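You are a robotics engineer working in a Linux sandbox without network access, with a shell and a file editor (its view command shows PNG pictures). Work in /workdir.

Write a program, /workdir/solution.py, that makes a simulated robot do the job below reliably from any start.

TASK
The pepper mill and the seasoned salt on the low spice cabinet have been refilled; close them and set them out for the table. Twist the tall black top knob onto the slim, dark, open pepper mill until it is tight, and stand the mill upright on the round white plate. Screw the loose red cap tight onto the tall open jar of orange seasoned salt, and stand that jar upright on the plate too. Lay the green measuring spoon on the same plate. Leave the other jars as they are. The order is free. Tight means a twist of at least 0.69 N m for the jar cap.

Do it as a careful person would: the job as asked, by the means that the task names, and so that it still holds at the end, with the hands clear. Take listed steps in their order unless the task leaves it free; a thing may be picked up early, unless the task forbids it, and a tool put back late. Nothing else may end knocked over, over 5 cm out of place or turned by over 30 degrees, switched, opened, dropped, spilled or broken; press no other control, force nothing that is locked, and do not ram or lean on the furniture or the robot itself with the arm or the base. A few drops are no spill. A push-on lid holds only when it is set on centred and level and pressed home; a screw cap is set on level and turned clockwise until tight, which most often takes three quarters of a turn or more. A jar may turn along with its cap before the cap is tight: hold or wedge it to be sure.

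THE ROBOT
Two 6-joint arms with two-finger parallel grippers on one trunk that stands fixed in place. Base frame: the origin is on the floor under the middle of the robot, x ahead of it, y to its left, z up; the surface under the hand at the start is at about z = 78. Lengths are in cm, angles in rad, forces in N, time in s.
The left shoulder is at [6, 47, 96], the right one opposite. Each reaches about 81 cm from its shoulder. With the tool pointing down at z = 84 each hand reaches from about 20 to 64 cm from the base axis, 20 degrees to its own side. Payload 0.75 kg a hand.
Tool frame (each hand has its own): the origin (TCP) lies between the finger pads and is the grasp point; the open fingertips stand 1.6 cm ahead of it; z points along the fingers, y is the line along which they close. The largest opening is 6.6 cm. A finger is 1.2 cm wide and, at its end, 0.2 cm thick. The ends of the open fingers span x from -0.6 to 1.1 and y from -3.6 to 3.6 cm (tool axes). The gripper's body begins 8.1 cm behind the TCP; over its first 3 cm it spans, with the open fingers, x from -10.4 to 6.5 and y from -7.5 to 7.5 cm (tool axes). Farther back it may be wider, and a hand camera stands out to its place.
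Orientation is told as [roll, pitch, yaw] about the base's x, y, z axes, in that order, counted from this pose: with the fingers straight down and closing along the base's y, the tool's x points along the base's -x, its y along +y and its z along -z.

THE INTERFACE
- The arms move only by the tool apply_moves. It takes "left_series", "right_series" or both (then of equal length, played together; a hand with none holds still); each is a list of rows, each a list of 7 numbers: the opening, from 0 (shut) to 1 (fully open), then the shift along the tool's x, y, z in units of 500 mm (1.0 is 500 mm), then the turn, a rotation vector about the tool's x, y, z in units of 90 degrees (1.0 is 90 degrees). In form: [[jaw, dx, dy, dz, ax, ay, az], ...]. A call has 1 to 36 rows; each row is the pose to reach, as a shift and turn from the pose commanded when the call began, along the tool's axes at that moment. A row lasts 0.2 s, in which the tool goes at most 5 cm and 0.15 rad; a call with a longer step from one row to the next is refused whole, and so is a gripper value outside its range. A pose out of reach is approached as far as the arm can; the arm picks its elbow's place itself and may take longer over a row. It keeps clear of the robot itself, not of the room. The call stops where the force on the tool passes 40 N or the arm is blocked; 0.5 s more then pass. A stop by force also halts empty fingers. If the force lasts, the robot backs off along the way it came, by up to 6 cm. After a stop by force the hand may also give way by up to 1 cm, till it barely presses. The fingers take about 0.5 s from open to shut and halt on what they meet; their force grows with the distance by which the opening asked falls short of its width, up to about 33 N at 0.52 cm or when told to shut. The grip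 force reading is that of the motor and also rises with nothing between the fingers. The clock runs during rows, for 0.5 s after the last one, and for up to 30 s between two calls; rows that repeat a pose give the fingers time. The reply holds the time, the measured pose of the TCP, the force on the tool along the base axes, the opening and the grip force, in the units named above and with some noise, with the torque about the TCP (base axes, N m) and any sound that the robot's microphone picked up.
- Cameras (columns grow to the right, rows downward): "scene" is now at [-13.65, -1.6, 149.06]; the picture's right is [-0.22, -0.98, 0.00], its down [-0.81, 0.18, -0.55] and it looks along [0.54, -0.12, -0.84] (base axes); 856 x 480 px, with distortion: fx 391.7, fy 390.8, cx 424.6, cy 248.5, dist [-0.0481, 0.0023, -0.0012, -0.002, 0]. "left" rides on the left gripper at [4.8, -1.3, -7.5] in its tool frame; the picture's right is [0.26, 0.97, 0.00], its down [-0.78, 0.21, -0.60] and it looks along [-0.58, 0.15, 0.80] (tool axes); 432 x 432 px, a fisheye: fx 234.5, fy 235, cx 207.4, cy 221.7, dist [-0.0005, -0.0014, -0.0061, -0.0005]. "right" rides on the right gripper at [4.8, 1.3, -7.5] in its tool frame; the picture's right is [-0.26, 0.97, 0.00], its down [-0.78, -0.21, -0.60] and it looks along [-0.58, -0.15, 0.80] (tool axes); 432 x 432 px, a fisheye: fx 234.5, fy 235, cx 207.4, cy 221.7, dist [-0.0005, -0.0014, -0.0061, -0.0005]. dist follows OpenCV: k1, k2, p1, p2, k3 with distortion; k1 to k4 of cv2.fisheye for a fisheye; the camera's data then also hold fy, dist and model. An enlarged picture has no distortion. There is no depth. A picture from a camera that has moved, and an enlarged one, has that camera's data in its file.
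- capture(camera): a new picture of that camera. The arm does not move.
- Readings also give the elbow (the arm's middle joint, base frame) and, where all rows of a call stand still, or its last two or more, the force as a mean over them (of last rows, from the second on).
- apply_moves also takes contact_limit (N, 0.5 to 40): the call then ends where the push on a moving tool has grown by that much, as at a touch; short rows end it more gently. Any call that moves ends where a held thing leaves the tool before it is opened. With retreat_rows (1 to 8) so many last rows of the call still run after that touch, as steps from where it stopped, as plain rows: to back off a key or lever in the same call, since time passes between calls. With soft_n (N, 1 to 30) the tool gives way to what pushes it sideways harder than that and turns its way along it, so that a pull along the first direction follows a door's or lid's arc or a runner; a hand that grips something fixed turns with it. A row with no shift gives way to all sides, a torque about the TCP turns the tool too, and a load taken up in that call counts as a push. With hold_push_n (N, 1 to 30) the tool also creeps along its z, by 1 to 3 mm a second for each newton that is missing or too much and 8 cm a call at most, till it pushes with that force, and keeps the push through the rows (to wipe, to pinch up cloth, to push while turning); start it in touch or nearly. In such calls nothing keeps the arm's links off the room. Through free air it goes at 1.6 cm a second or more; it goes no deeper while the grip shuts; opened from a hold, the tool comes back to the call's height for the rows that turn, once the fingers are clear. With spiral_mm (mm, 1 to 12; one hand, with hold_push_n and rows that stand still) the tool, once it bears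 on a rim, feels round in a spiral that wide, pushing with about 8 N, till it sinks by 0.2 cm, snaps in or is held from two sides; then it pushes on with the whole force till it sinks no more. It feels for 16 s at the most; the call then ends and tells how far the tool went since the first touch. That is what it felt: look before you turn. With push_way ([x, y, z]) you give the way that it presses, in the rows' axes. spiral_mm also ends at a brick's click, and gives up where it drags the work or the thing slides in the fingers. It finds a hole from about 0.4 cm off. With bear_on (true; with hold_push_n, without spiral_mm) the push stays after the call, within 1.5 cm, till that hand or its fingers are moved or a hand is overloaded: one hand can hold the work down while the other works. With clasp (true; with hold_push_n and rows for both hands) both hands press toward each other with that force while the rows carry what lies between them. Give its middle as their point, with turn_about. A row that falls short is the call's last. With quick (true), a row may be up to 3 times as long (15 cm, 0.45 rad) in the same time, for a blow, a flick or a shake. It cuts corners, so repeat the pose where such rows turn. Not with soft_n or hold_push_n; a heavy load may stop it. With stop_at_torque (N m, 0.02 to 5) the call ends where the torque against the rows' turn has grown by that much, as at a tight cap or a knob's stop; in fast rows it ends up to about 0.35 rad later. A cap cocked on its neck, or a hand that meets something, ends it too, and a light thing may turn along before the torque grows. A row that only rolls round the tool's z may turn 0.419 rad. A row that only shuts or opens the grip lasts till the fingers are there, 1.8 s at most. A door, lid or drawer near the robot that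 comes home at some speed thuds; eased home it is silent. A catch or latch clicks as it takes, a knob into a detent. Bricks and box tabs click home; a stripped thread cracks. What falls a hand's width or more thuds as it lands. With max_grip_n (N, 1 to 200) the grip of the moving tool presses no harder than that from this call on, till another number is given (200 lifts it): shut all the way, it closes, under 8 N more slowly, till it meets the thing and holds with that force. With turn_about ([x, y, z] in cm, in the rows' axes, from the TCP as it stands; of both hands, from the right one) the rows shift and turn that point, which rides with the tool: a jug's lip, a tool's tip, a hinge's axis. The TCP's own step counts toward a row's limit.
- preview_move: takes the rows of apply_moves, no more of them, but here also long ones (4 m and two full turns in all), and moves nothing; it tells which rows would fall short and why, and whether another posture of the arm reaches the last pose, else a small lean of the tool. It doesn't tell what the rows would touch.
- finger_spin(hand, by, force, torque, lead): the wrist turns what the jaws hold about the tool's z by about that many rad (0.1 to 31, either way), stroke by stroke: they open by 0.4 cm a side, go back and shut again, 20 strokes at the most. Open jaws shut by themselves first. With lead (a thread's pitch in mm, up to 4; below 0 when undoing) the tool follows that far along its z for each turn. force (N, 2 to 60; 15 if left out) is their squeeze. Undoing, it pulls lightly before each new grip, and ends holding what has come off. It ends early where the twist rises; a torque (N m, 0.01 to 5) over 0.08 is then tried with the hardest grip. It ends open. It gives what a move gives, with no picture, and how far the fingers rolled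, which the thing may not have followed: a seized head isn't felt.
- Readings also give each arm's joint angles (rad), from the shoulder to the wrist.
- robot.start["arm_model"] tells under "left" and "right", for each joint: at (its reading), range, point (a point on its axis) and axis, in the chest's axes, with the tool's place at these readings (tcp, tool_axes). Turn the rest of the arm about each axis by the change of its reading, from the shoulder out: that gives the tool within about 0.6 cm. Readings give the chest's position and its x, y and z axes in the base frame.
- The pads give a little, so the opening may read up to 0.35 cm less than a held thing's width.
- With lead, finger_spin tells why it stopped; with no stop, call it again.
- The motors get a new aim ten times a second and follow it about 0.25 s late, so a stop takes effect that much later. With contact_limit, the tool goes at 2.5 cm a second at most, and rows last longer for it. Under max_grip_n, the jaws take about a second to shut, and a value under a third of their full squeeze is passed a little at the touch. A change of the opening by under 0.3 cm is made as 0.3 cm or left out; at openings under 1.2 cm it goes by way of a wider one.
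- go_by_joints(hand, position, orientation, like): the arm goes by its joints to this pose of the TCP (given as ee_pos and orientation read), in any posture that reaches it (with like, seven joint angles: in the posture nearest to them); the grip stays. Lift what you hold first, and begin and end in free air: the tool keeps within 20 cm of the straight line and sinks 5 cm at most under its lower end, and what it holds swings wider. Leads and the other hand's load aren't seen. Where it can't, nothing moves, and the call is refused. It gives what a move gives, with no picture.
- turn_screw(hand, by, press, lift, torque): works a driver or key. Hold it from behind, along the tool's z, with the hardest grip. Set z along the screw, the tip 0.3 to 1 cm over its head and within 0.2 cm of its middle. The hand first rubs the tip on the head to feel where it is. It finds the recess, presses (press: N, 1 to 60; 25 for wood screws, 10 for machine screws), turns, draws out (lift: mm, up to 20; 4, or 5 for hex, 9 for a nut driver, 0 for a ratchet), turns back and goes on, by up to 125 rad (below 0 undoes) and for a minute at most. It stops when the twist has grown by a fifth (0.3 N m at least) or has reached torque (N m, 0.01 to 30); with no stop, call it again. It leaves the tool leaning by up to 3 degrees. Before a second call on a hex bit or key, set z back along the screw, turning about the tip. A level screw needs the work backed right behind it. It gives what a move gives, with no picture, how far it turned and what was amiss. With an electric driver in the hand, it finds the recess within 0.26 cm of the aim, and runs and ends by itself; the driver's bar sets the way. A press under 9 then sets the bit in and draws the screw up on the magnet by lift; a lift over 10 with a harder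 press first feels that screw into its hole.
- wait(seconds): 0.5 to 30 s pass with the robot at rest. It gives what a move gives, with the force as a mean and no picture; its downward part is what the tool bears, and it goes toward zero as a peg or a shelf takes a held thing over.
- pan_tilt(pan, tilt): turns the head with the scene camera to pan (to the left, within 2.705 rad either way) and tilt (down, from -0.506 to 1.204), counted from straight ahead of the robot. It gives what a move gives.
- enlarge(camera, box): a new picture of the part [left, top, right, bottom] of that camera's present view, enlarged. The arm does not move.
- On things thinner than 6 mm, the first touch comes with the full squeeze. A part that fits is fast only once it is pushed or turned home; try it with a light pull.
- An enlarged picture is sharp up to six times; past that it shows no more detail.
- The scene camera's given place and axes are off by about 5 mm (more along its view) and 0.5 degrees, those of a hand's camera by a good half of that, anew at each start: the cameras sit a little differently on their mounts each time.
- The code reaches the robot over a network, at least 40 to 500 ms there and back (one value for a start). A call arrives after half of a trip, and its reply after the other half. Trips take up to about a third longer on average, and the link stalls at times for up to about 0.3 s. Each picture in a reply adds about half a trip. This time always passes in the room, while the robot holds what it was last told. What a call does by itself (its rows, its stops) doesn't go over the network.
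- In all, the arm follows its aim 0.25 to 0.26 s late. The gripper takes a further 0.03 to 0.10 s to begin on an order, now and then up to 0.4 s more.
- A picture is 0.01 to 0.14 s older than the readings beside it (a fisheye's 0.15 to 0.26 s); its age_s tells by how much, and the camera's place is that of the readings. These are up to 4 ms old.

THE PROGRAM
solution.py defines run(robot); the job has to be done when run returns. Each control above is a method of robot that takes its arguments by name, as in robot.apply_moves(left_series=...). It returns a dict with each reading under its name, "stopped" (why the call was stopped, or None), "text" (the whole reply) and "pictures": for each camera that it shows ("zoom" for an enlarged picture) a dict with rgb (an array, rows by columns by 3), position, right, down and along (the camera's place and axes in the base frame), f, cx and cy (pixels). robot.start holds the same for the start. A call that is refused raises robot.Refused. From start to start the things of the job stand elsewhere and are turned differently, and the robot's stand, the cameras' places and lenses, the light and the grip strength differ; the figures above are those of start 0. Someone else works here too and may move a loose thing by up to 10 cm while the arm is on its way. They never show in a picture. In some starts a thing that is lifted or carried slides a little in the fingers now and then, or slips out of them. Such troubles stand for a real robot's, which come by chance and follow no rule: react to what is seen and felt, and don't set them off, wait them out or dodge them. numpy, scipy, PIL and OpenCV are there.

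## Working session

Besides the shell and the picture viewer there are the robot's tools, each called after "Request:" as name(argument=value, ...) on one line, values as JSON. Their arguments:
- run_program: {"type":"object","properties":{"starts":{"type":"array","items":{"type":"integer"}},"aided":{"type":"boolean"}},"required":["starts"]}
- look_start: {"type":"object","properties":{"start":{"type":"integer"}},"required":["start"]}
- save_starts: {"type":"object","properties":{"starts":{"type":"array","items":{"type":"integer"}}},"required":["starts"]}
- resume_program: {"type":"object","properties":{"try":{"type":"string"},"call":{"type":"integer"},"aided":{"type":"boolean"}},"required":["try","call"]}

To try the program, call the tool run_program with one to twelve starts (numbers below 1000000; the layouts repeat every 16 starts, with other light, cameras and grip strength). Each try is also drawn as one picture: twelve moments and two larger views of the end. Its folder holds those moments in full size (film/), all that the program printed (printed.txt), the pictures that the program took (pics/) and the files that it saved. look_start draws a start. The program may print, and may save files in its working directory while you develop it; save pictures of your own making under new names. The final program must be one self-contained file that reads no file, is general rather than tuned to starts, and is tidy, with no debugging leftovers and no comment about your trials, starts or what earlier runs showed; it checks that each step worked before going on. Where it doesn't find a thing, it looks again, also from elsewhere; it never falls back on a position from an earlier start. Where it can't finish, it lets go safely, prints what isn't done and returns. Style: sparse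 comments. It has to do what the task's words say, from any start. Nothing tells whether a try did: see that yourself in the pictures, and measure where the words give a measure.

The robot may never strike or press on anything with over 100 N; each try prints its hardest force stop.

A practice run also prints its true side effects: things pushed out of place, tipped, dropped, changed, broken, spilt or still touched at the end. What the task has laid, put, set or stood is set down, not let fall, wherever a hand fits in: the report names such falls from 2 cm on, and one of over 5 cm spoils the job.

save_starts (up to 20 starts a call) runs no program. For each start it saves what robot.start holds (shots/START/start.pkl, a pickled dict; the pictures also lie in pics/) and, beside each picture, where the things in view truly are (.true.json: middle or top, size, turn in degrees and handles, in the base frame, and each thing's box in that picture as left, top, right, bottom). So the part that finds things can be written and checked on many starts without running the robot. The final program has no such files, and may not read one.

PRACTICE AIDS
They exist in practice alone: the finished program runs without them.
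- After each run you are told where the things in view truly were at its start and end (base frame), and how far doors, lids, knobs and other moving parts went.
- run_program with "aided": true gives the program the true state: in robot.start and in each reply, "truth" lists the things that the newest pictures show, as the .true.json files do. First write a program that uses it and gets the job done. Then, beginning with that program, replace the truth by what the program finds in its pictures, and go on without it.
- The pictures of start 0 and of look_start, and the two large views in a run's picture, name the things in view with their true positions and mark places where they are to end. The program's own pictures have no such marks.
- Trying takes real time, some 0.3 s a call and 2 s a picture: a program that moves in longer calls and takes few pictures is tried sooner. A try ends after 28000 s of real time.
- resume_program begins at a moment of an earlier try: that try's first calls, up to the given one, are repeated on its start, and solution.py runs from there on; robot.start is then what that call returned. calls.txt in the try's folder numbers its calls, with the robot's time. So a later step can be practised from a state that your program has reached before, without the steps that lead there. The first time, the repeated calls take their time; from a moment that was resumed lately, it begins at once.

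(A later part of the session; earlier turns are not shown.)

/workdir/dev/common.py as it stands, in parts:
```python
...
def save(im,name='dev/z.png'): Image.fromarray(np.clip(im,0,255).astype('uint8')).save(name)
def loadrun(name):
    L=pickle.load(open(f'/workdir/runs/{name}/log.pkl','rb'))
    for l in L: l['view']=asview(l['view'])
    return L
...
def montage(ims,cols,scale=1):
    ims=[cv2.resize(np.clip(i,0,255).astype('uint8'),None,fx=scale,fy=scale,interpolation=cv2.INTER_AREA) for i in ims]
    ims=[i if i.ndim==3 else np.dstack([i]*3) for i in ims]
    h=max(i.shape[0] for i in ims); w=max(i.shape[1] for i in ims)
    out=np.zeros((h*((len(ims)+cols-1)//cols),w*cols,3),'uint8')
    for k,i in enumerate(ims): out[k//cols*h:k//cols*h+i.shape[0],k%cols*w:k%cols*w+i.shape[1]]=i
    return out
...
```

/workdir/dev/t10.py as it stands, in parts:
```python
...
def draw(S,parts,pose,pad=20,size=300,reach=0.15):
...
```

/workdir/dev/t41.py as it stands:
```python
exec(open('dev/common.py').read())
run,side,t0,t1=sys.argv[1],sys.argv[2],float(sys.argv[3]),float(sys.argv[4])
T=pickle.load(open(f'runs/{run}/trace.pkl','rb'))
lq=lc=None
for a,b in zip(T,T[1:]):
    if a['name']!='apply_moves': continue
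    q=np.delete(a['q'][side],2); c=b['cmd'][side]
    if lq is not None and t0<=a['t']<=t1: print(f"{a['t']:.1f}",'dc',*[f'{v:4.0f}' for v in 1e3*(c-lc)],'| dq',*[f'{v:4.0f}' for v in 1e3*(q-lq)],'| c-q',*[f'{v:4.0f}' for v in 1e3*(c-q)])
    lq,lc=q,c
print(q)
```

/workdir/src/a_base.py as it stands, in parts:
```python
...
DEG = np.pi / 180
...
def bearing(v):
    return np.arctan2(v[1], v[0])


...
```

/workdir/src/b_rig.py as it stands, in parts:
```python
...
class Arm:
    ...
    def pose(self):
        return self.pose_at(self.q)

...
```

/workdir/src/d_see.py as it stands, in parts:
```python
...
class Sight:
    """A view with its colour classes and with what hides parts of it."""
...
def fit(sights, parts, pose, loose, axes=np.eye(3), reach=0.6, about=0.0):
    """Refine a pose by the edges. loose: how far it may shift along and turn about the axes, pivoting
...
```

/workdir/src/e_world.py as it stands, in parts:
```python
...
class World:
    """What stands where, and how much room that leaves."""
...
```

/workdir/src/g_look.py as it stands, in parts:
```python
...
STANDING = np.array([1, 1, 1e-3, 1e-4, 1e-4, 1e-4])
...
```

```bash
cd /workdir; for r in runs/019*; do grep -v 'search\|calib\|  grip\|  rings' $r/notes.txt | cut -c1-260; done
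```

```text
grasp knob right pitch 90 miss [-0.01 -0.02  0.04] width 3.19 knob [26.9, -3.0, 79.8] yaw -90 tilt 0
{'across': np.float64(0.010773757502560932), 'along': np.float64(0.139298943244836)}
T across A OK  [ 0.4  -0.15  0.81]k20m0 [ 0.4  -0.15  0.16]k20m0 [-0.21  0.05 -0.1 ]k20m1 [-0.25  0.03 -0.32]k10m1 [-0.06  0.04 -0.7 ]k0m0 [ 0.09 -0.   -1.28]k0m1
T across B OK  [ 0.5  -0.02  0.67]k20m0 [ 0.43 -0.01  0.08]k20m0 [-0.22  0.07 -0.1 ]k21m3 [-0.1  -0.08 -0.46]k11m1 [-0.1  -0.09 -0.59]k5m0 [ 0.1   0.03 -0.75]k0m0 [-0.12  0.04 -1.11]k0m1
T across A OK  [0.46 0.02 0.73]k21m0 [ 0.4  -0.07  0.23]k21m0 [-0.24 -0.04  0.07]k21m1 [-0.25  0.1  -0.21]k10m1 [-0.18 -0.01 -0.66]k0m1 [ 0.06 -0.01 -1.39]k0m0
T across B OK  [ 0.43 -0.05  0.85]k21m1 [ 0.44 -0.05  0.03]k20m1 [-0.3   0.04 -0.24]k20m1 [-0.17  0.06 -0.53]k11m0 [-0.15 -0.   -0.6 ]k5m0 [ 0.05 -0.05 -0.85]k0m0 [-0.17 -0.05 -1.14]k0m0
T across A OK  [ 0.37 -0.06  0.78]k21m0 [ 0.36 -0.04  0.22]k21m0 [-0.23 -0.03 -0.01]k20m1 [-0.26 -0.04 -0.36]k10m1 [-0.21  0.19 -0.5 ]k0m1 [ 0.04  0.1  -1.27]k0m0
T across B OK  [ 0.4  -0.09  0.81]k20m0 [ 0.44 -0.09  0.12]k20m0 [-0.26 -0.01 -0.06]k21m1 [-0.2   0.03 -0.35]k11m1 [-0.12  0.   -0.53]k5m0 [-0.02  0.08 -0.71]k0m0 [ 0.14 -0.   -1.27]k0m1
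T across A OK  [0.36 0.06 0.82]k20m1 [0.48 0.06 0.09]k20m1 [-0.05  0.06 -0.05]k20m0 [-0.18  0.03 -0.17]k10m0 [-0.19  0.02 -0.55]k0m0 [ 0.12 -0.06 -1.29]k0m0
T across B OK  [0.52 0.06 0.7 ]k20m1 [0.42 0.06 0.11]k20m0 [-0.35  0.07 -0.11]k21m2 [-0.23  0.04 -0.4 ]k11m1 [-0.13 -0.01 -0.52]k5m1 [ 0.1   0.11 -0.8 ]k0m1 [ 0.04  0.02 -1.18]k0m1
T across A OK  [0.59 0.06 0.78]k20m0 [ 0.33 -0.02  0.29]k21m0 [-0.2  -0.1   0.03]k20m2 [-0.16  0.01 -0.26]k10m2 [-0.16  0.   -0.6 ]k0m2 [ 0.08 -0.04 -1.22]k0m1
T across B OK  [ 0.43 -0.01  0.7 ]k20m0 [0.37 0.17 0.15]k20m0 [-0.25  0.15 -0.02]k21m2 [-0.23 -0.08 -0.32]k11m1 [-0.16 -0.01 -0.48]k5m0 [ 0.09  0.05 -0.76]k0m0 [ 0.09  0.05 -1.15]k0m0
T along A OK  [0.39 0.05 0.79]k21m0 [0.36 0.14 0.35]k21m0 [-0.15  0.06  0.04]k21m0 [-0.22 -0.09 -0.29]k10m0 [-0.16 -0.08 -0.57]k0m0 [ 0.07  0.01 -1.15]k0m1
T along B OK  [0.39 0.02 0.77]k21m0 [0.4  0.03 0.25]k21m0 [-0.31  0.06 -0.15]k21m1 [-0.28  0.08 -0.27]k11m1 [-0.07 -0.04 -0.52]k5m1 [ 0.09 -0.04 -0.71]k0m1 [-0.12 -0.04 -1.01]k0m0
T along A OK  [0.43 0.03 0.79]k21m0 [ 0.31 -0.03  0.21]k20m0 [-0.22  0.07  0.01]k21m1 [-0.26  0.08 -0.22]k10m1 [-0.2  -0.04 -0.48]k0m1 [ 0.01 -0.08 -1.09]k0m0
T along B OK  [0.5  0.01 0.69]k21m0 [0.42 0.14 0.25]k20m0 [-0.11  0.01 -0.17]k20m1 [-0.23 -0.13 -0.28]k12m2 [-0.11  0.01 -0.48]k5m0 [ 0.02  0.01 -0.64]k0m0 [-0.08  0.06 -0.98]k0m0
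T along A OK  [0.51 0.02 0.76]k20m0 [0.35 0.02 0.38]k20m0 [-0.1   0.02 -0.03]k20m1 [-0.18 -0.21 -0.17]k10m1 [-0.12  0.07 -0.5 ]k0m0 [-0.03  0.02 -1.07]k0m0
T along B OK  [0.46 0.03 0.91]k21m0 [0.39 0.04 0.28]k21m0 [ 0.    0.02 -0.21]k20m0 [-0.19 -0.   -0.38]k11m1 [-0.11 -0.05 -0.34]k5m0 [ 0.07  0.13 -0.78]k0m0 [-0.04  0.05 -0.96]k0m0
T along A OK  [0.42 0.05 0.76]k21m0 [0.38 0.05 0.32]k20m0 [-0.22  0.18  0.02]k20m1 [-0.28 -0.14 -0.18]k10m1 [-0.23 -0.   -0.58]k0m0 [ 0.02 -0.   -1.43]k0m0
T along B OK  [0.46 0.03 0.66]k20m0 [0.36 0.03 0.17]k20m0 [-0.21  0.09 -0.1 ]k20m1 [-0.19 -0.13 -0.27]k11m1 [-0.15  0.01 -0.46]k5m1 [ 0.02  0.16 -0.8 ]k0m0 [-0.01  0.07 -1.28]k0m0
T along A OK  [ 0.46 -0.01  0.76]k20m0 [0.38 0.19 0.37]k20m0 [-0.13  0.02  0.05]k20m1 [-0.19 -0.17 -0.22]k10m1 [-0.23  0.1  -0.54]k0m0 [ 0.01  0.1  -1.16]k0m0
T along B OK  [0.4  0.12 0.9 ]k21m0 [0.43 0.01 0.07]k20m0 [-0.16 -0.12 -0.16]k20m1 [-0.18 -0.05 -0.39]k11m1 [-0.11  0.03 -0.52]k5m0 [ 0.12  0.07 -0.81]k0m0 [-0.03  0.05 -1.17]k0m0
grasp knob right pitch 90 miss [-0.02 -0.   -0.09] width 3.14 knob [27.0, -3.0, 79.8] yaw -90 tilt 0
{'across': np.float64(0.013714995051798651), 'along': np.float64(0.14370030683389495)}
T across A OK  [ 0.51 -0.02  0.71]k21m0 [ 0.38 -0.1   0.19]k20m0 [-0.21 -0.06  0.02]k21m1 [-0.1   0.12 -0.38]k10m1 [-0.13 -0.1  -0.71]k0m0 [ 0.02 -0.06 -1.15]k0m0
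T across B OK  [0.47 0.02 0.75]k19m0 [ 0.41 -0.08  0.02]k20m0 [-0.21 -0.05 -0.21]k20m2 [-0.11 -0.01 -0.44]k10m1 [-0.11 -0.   -0.65]k4m1 [ 0.05 -0.07 -0.88]k1m0 [-0.06 -0.03 -1.22]k1m0
T across A OK  [0.42 0.1  0.71]k20m0 [ 0.44 -0.07  0.23]k20m0 [-0.09 -0.06 -0.06]k20m1 [-0.14  0.17 -0.22]k10m1 [-0.11 -0.1  -0.62]k1m1 [-0.01  0.01 -1.25]k1m1
T across B OK  [ 0.43 -0.    0.67]k20m1 [ 0.42 -0.01  0.24]k20m1 [-0.35  0.13 -0.04]k20m2 [-0.15  0.03 -0.32]k11m0 [-0.09 -0.05 -0.56]k5m0 [ 0.12 -0.12 -0.73]k1m0 [-0.32 -0.   -0.95]k0m1
T across A OK  [ 0.5  -0.05  0.69]k20m1 [0.4  0.13 0.15]k19m1 [-0.24  0.05  0.11]k20m1 [-0.14  0.09 -0.26]k9m1 [-0.07  0.19 -0.52]k1m1 [ 0.08  0.01 -1.16]k1m0
T across B OK  [0.44 0.03 0.81]k19m0 [ 0.33 -0.02  0.21]k20m0 [-0.26 -0.02 -0.18]k20m1 [-0.17  0.1  -0.36]k11m1 [-0.1   0.14 -0.56]k5m1 [ 0.15  0.05 -0.76]k1m1 [-0.15  0.06 -0.99]k1m1
T across A OK  [ 0.41 -0.06  0.76]k19m1 [ 0.34 -0.01  0.22]k20m1 [-0.14  0.08  0.09]k20m1 [-0.27 -0.03 -0.19]k9m1 [-0.14  0.06 -0.56]k1m1 [ 0.04  0.12 -1.28]k1m0
T across B OK  [0.43 0.   0.77]k20m1 [ 0.33 -0.08  0.18]k20m1 [-0.25 -0.01 -0.12]k20m2 [-0.25  0.01 -0.31]k11m2 [-0.06 -0.04 -0.57]k4m1 [ 0.11  0.07 -0.79]k1m1 [ 0.02  0.07 -1.26]k1m1
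T across A BAD [0.47 0.03 0.82]k19m1 [ 0.29 -0.07  0.46]k19m1 [-0.4   0.1   0.57]k20m4 [-0.47  0.2   0.39]k10m4 [-0.39  0.11  0.07]k1m3 [-0.32  0.03 -0.01]k1m2
T across B OK  [ 0.5  -0.02  0.7 ]k17m0 [ 0.39 -0.08  0.17]k18m0 [-0.31 -0.01 -0.17]k18m2 [-0.22  0.06 -0.38]k9m1 [-0.19  0.03 -0.46]k2m1 [ 0.13  0.   -0.78]k3m1 [-0.1  0.  -1. ]k3m0
T along A OK  [0.46 0.03 0.94]k20m0 [0.28 0.06 0.22]k20m0 [-0.31  0.05  0.11]k20m1 [-0.29 -0.03 -0.29]k10m1 [-0.19  0.11 -0.46]k3m0 [-0.05  0.06 -1.22]k3m0
T along B OK  [ 0.54 -0.04  0.74]k20m0 [0.35 0.12 0.1 ]k20m0 [-0.34  0.11 -0.06]k20m2 [-0.28  0.11 -0.34]k11m1 [-0.25 -0.04 -0.49]k6m1 [ 0.02 -0.08 -0.83]k3m0 [ 0.02  0.05 -1.34]k3m0
T along A OK  [0.46 0.15 0.82]k20m0 [0.3  0.05 0.35]k20m0 [-0.24 -0.04  0.04]k20m2 [-0.21  0.08 -0.28]k11m1 [-0.2   0.01 -0.57]k3m1 [ 0.01  0.01 -1.23]k3m1
T along B OK  [ 0.45 -0.13  0.79]k20m1 [0.42 0.03 0.17]k21m1 [-0.32  0.03 -0.09]k20m2 [-0.22  0.05 -0.32]k11m2 [-0.2  -0.08 -0.46]k6m2 [ 0.08  0.03 -0.87]k3m1 [ 0.1  -0.06 -1.14]k3m1
T along A OK  [ 0.46 -0.04  0.83]k20m1 [ 0.27 -0.08  0.38]k20m1 [-0.23  0.    0.16]k20m2 [-0.25 -0.11 -0.24]k11m2 [-0.22  0.04 -0.56]k3m1 [-0.07  0.04 -1.3 ]k3m1
T along B OK  [0.47 0.01 0.81]k20m1 [0.34 0.01 0.2 ]k20m1 [-0.27  0.   -0.11]k20m2 [-0.24 -0.03 -0.42]k11m2 [-0.19  0.01 -0.55]k6m1 [ 0.1   0.02 -0.79]k4m0 [-0.19  0.02 -1.06]k4m1
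T along A OK  [0.46 0.09 0.88]k20m1 [ 0.39 -0.    0.22]k20m1 [-0.19 -0.11 -0.01]k20m2 [-0.25 -0.14 -0.27]k10m1 [-0.24  0.01 -0.56]k4m1 [-0.05 -0.01 -1.19]k4m0
T along B OK  [0.39 0.12 0.72]k20m0 [ 0.38 -0.15  0.17]k20m0 [-0.33 -0.07 -0.01]k21m3 [-0.22  0.06 -0.38]k11m2 [-0.17 -0.08 -0.43]k6m1 [ 0.06 -0.14 -0.78]k4m0 [-0.4  -0.1  -0.82]k4m2
T along A OK  [0.42 0.03 0.9 ]k20m2 [ 0.36 -0.11  0.3 ]k20m2 [-0.04 -0.18  0.02]k20m2 [-0.27  0.01 -0.25]k11m2 [-0.17  0.03 -0.6 ]k4m1 [-0.09  0.03 -1.1 ]k4m1
T along B OK  [0.4  0.05 0.82]k20m0 [0.4  0.04 0.2 ]k20m0 [-0.21  0.   -0.05]k20m2 [-0.17 -0.11 -0.32]k11m1 [-0.15 -0.05 -0.48]k6m1 [ 0.06 -0.04 -0.74]k4m0 [ 0.03 -0.04 -1.24]k4m0
```

```bash
cd /workdir && cat > dev/t44.py <<'EOF'
exec(open('dev/common.py').read())
L=loadrun(sys.argv[1]); t0,t1=float(sys.argv[2]),float(sys.argv[3]); ims=[]
for l in L:
    if t0<=l['t']<=t1:
        print(l['tag'],l['t'],{s:(np.round(p,1),round(bearing(R[:,2]-R[:,0])/DEG),round(np.arcsin(-R[2,2])/DEG)) for s,(p,R) in l['tools'].items()}, l['poses']['spoon'] and (l['poses']['spoon'][0],round(bearing(l['poses']['spoon'][1][:,0])/DEG)))
        im=l['view'].rgb; ims.append(cv2.resize(im,None,fx=432/im.shape[0],fy=432/im.shape[0]))
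save(montage(ims,3))
EOF
python3 dev/t44.py 017_start3 130 175; python3 dev/t41.py 017_start3 right 136 172
```

```text
right 135.9 {'left': (array([ 18.7,  34.1, 112.7]), -5, 88), 'right': (array([ 26.2, -27.3,  86.4]), -44, 62)} (array([ 29.64, -29.53,  78.  ]), 177)
scene 153.8 {'left': (array([ 18.7,  34.1, 112.6]), -5, 88), 'right': (array([ 19.9, -34.1, 113.3]), 1, 89)} (array([ 29.75, -29.44,  78.  ]), 177)
right 161.8 {'left': (array([ 18.7,  34.1, 112.6]), -5, 88), 'right': (array([ 25.6, -28.2,  86.6]), -31, 62)} (array([ 29.43, -30.3 ,  78.  ]), 169)
138.2 dc  -60   82   36  -70 -121   43 | dq  -54   85   42  -73 -124   45 | c-q   -2   -3    2   -6   -1    3
139.3 dc   -1   -1  -22    1    0   -1 | dq   -4    0   -7   -2   -3    4 | c-q    2   -4  -13   -3    2   -2
141.9 dc  -55   91   45  -88 -112   64 | dq  -50   84   31  -89 -108   64 | c-q   -4    3    1   -3   -2   -1
142.8 dc    7  -13    1   -4    7   -4 | dq    3  -10    2   -7    5   -5 | c-q    0    0    0    0    0    0
144.2 dc    0    0    0    0    0    0 | dq    0    0    0    0    0    3 | c-q    0    0    0    0    0   -3
148.4 dc  116 -190  -83  157  231 -103 | dq  114 -171  -73  155  227  -97 | c-q    2  -19  -10    2    4   -9
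153.8 dc -364 -580 -466  570  837 -1468 | dq -365 -590 -465  574  836 -1475 | c-q    3   -8  -11   -2    4   -2
155.2 dc    0    0    0    0    0    0 | dq    0    0   -1    0    0    0 | c-q    3   -8  -10   -2    4   -2
160.8 dc  370  523  604 -640 -947 1345 | dq  372  509  584 -631 -936 1337 | c-q    1    6   10  -11   -7    6
164.1 dc  -60  105   27  -85 -117   77 | dq  -54  103   33  -95 -123   89 | c-q   -5    8    4   -1   -1   -6
166.6 dc  -66  109   14 -116 -110   86 | dq  -70  108   14 -115 -109   78 | c-q   -1    9    4   -3   -2    3
168.0 dc    0    0    0    0    0    0 | dq    5   -5   -1   -3    4   -8 | c-q   -6   14    5    0   -6   11
169.8 dc    0 -115  -28   81   79 -122 | dq  -10  -85  -13   89   68 -119 | c-q    4  -16  -11   -8    5    7
[ 0.89  0.1   1.45  0.01  1.37 -1.95]
```

View /workdir/dev/z.png

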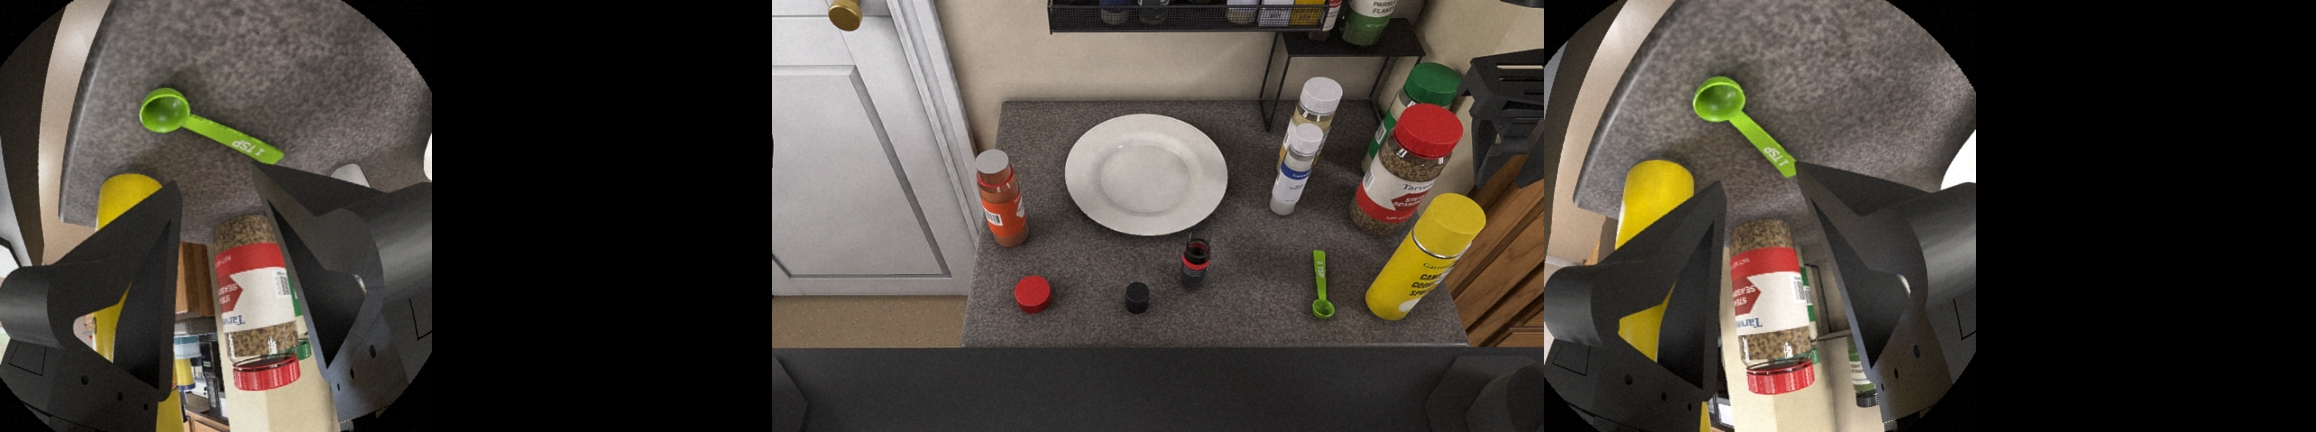

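```bash
cd /workdir && for s in 9 15; do grep -B4 -A5 'TROUBLE' runs/017_start$s/notes.txt | cut -c1-200; echo; done; grep -h 'grasp.*pitch [1-6]' -B1 runs/017_start{0,7,9,15}/notes.txt | cut -c1-150 | grep -v '^--' | grep -v STEP; ls -l --time-style=full-iso runs/017_*/printed.txt runs/017_*/solution.py runs/019_*/printed.txt runs/019_*/solution.py | awk '{print $7,$9}'
```

```text
put salt jar [47.93 -2.64 78.57] miss [0.02 0.13 0.14] salt jar [48.2, -2.5, 87.0] yaw -45 tilt 0
  -> salt jar [48.1, -2.5, 87.0] yaw -45 tilt 0
STEP 619.3 tighten pepper mill
  refit pepper mill [ 34.73 -13.6   78.  ] moved [ 1.44 -1.54 -0.  ] 0.60 48
TROUBLE 631.0 the pepper mill has moved
  refit pepper mill [ 33.77 -13.22  78.  ] moved [-0.96  0.39 -0.  ] 0.16 50
  search pepper mill [ 33.29 -12.06  78.  ] [-0.  0.  1.] 0.75 0.84 50
STEP 639.7 tighten pepper mill
  refit pepper mill [ 33.31 -12.38  78.  ] moved [ 0.01 -0.32 -0.  ] 0.53 48
grasp pepper mill left pitch 10 miss [ 0.02  0.01 -0.12] width 3.52 pepper mill [33.5, -12.1, 84.2] yaw 63 tilt 0

    1.2 [-0.02  0.06 -1.37] knob [38.5, 7.8, 90.6] yaw 60 tilt 0 | pepper mill [38.6, 7.6, 84.2] yaw -19 tilt 0
    3.2 [ 0.07 -0.06 -2.84] knob [38.6, 7.6, 89.2] yaw 60 tilt 1 | pepper mill [38.7, 7.6, 84.2] yaw -20 tilt 0
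STEP 503.1 tighten pepper mill
  refit pepper mill [40.8  10.39 78.  ] moved [ 1.88  2.   -0.  ] 0.34 48
TROUBLE 513.7 the pepper mill has moved
  refit pepper mill [39.52  9.81 78.  ] moved [-1.28 -0.58 -0.  ] 0.07 50
  search pepper mill [38.92  8.38 78.  ] [-0. -0.  1.] 0.71 0.78 50
STEP 521.8 tighten pepper mill
  refit pepper mill [39.63  9.24 78.  ] moved [ 0.71  0.87 -0.  ] 0.53 48
grasp pepper mill right pitch 10 miss [-0.1   0.09  0.12] width 3.47 pepper mill [38.7, 7.7, 84.2] yaw -20 tilt 0

grasp spoon right pitch 62 miss [ 0.06 -0.05  0.07] width 1.04 spoon [26.6, -23.1, 78.4] yaw -35 tilt 6
grasp pepper mill right pitch 60 miss [-0.06  0.05 -0.19] width 3.56 pepper mill [32.2, 0.3, 84.2] yaw -83 tilt 1
  refit pepper mill [ 33.03 -21.05  78.  ] moved [ 0.92 -1.15 -0.  ] 0.57 48
grasp pepper mill left pitch 10 miss [ 0.14  0.   -0.14] width 3.48 pepper mill [32.1, -20.1, 84.2] yaw -142 tilt 0
  refit pepper mill [ 32.68 -19.87  78.  ] moved [ 0.35 -0.42 -0.  ] 0.36 48
grasp pepper mill left pitch 15 miss [ 0.11  0.09 -0.26] width 3.56 pepper mill [32.2, -19.8, 84.2] yaw -156 tilt 0
  refit salt jar [32.36  9.48 78.  ] moved [0.58 0.44 0.  ] 0.68 48
grasp salt jar right pitch 10 miss [0.1  0.06 0.  ] width 5.4 salt jar [32.1, 8.6, 86.4] yaw 113 tilt 0
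grasp salt jar right pitch 15 miss [ 0.03 -0.   -0.11] width 5.4 salt jar [32.2, 8.9, 86.4] yaw 112 tilt 0
grasp salt jar right pitch 20 miss [0.06 0.18 0.09] width 5.4 salt jar [32.1, 3.6, 86.4] yaw 72 tilt 0
  refit spoon [ 32.43 -28.84  78.  ] moved [-0.22 -0.04  0.  ] 0.40 48
grasp spoon right pitch 42 miss [ 0.08 -0.02  0.1 ] width 1.07 spoon [33.0, -28.7, 78.4] yaw -30 tilt 6
grasp salt jar left pitch 15 miss [ 0.03 -0.05 -0.01] width 5.42 salt jar [32.1, 3.8, 86.4] yaw 71 tilt 0
  refit pepper mill [ 33.89 -12.66  78.  ] moved [ 0.72 -1.06 -0.  ] 0.64 48
grasp pepper mill left pitch 10 miss [0.06 0.05 0.07] width 3.48 pepper mill [33.1, -11.8, 84.2] yaw 168 tilt 0
  refit pepper mill [ 33.67 -10.82  78.  ] moved [ 0.5  0.3 -0. ] 0.36 48
grasp pepper mill right pitch 15 miss [-0.06  0.01 -0.  ] width 3.52 pepper mill [33.0, -11.5, 84.2] yaw 150 tilt 0
  refit spoon [ 25.94 -12.64  78.  ] moved [0.22 0.06 0.  ] 0.33 40
grasp spoon right pitch 62 miss [ 0.08 -0.04  0.04] width 1.1 spoon [26.5, -12.9, 78.5] yaw -95 tilt 16
  refit salt jar [28.96  4.51 78.  ] moved [-0.14  0.25  0.  ] 0.56 52
grasp salt jar left pitch 15 miss [ 0.05 -0.02 -0.04] width 5.43 salt jar [29.2, 4.3, 86.4] yaw -29 tilt 0
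grasp salt jar right pitch 20 miss [ 0.04 -0.   -0.21] width 5.42 salt jar [32.1, 3.7, 86.4] yaw -30 tilt 0
grasp salt jar right pitch 60 miss [ 0.01 -0.16 -0.23] width 5.51 salt jar [32.3, 3.8, 86.4] yaw -31 tilt 0
  refit pepper mill [ 33.31 -12.38  78.  ] moved [ 0.01 -0.32 -0.  ] 0.53 48
grasp pepper mill left pitch 10 miss [ 0.02  0.01 -0.12] width 3.52 pepper mill [33.5, -12.1, 84.2] yaw 63 tilt 0
grasp pepper mill right pitch 60 miss [-0.1   0.06 -0.11] width 3.56 pepper mill [33.2, -11.7, 84.2] yaw 42 tilt 0
  refit spoon [ 32.4 -20.2  78. ] moved [-0.01  0.01 -0.  ] 0.49 96
grasp spoon right pitch 42 miss [ 0.05 -0.16 -0.01] width 1.0 spoon [31.7, -20.9, 78.4] yaw -100 tilt 6
  refit salt jar [32.77  9.91 78.  ] moved [ 0.69  0.84 -0.  ] 0.58 48
grasp salt jar right pitch 10 miss [-0.07  0.04 -0.04] width 5.51 salt jar [31.8, 8.5, 86.4] yaw 97 tilt 0
grasp salt jar left pitch 45 miss [ 0.1  -0.    0.08] width 5.41 salt jar [32.2, 8.5, 86.4] yaw 97 tilt 0
  refit pepper mill [39.63  9.24 78.  ] moved [ 0.71  0.87 -0.  ] 0.53 48
grasp pepper mill right pitch 10 miss [-0.1   0.09  0.12] width 3.47 pepper mill [38.7, 7.7, 84.2] yaw -20 tilt 0
grasp pepper mill right pitch 45 miss [0.24 0.04 0.15] width 3.55 pepper mill [39.1, 7.8, 84.2] yaw -20 tilt 0
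23:35:49.146721386 runs/017_start0/printed.txt
23:35:48.781535595 runs/017_start0/solution.py
23:49:08.269807509 runs/017_start12/printed.txt
23:36:09.032624540 runs/017_start12/solution.py
23:48:17.133805352 runs/017_start15/printed.txt
23:35:49.384183016 runs/017_start15/solution.py
00:19:16.569883780 runs/017_start3/printed.txt
23:35:49.262305629 runs/017_start3/solution.py
23:36:08.378727832 runs/017_start7/printed.txt
23:36:08.097853031 runs/017_start7/solution.py
23:51:04.021812391 runs/017_start9/printed.txt
23:35:49.466608545 runs/017_start9/solution.py
00:31:39.930645472 runs/019_start12/printed.txt
00:31:39.636101011 runs/019_start12/solution.py
00:31:39.785787908 runs/019_start3/printed.txt
00:31:39.504923167 runs/019_start3/solution.py
```

```bash
cd /workdir && cat > dev/t45.py <<'EOF'
exec(open('dev/t10.py').read())
ims=[]
for run,t in [a.split(':') for a in sys.argv[1:]]:
    L=loadrun(run); l=min((l for l in L if l['tag']!='scene'),key=lambda l:abs(l['t']-float(t)))
    W=World(); m=W.mill; m.closed=True; S=Sight(l['view'],l['balls']); pose=l['poses']['pepper mill']
    ims.append(l['view'].rgb); ims.append(draw(S,m.parts,pose,size=432,reach=0.5))
    p2,share,n=fit([S],m.parts,pose,STANDING,reach=0.8); print(l['t'],l['view'].p-pose[0],p2[0]-pose[0],share)
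    ims.append(draw(S,m.parts,p2,size=432))
    p2,share,n=fit([S],m.parts,pose,np.array([1,1,1,1e-4,1e-4,1e-4]),reach=0.8); print('  free z',p2[0]-pose[0],share)
    ims.append(draw(S,m.parts,p2,size=432))
save(montage(ims,4))
EOF
python3 dev/t45.py 017_start9:631 017_start15:513.7
```

```text
631.0 [-8.96 13.3   3.91] [ 1.44 -1.54 -0.  ] 0.6037735849056604
  free z [ 0.11  0.03 -0.41] 0.6415094339622641
513.7 [ -9.49 -13.6    4.07] [ 1.88  2.   -0.  ] 0.33962264150943394
  free z [ 0.15  0.06 -0.63] 0.5849056603773585
```

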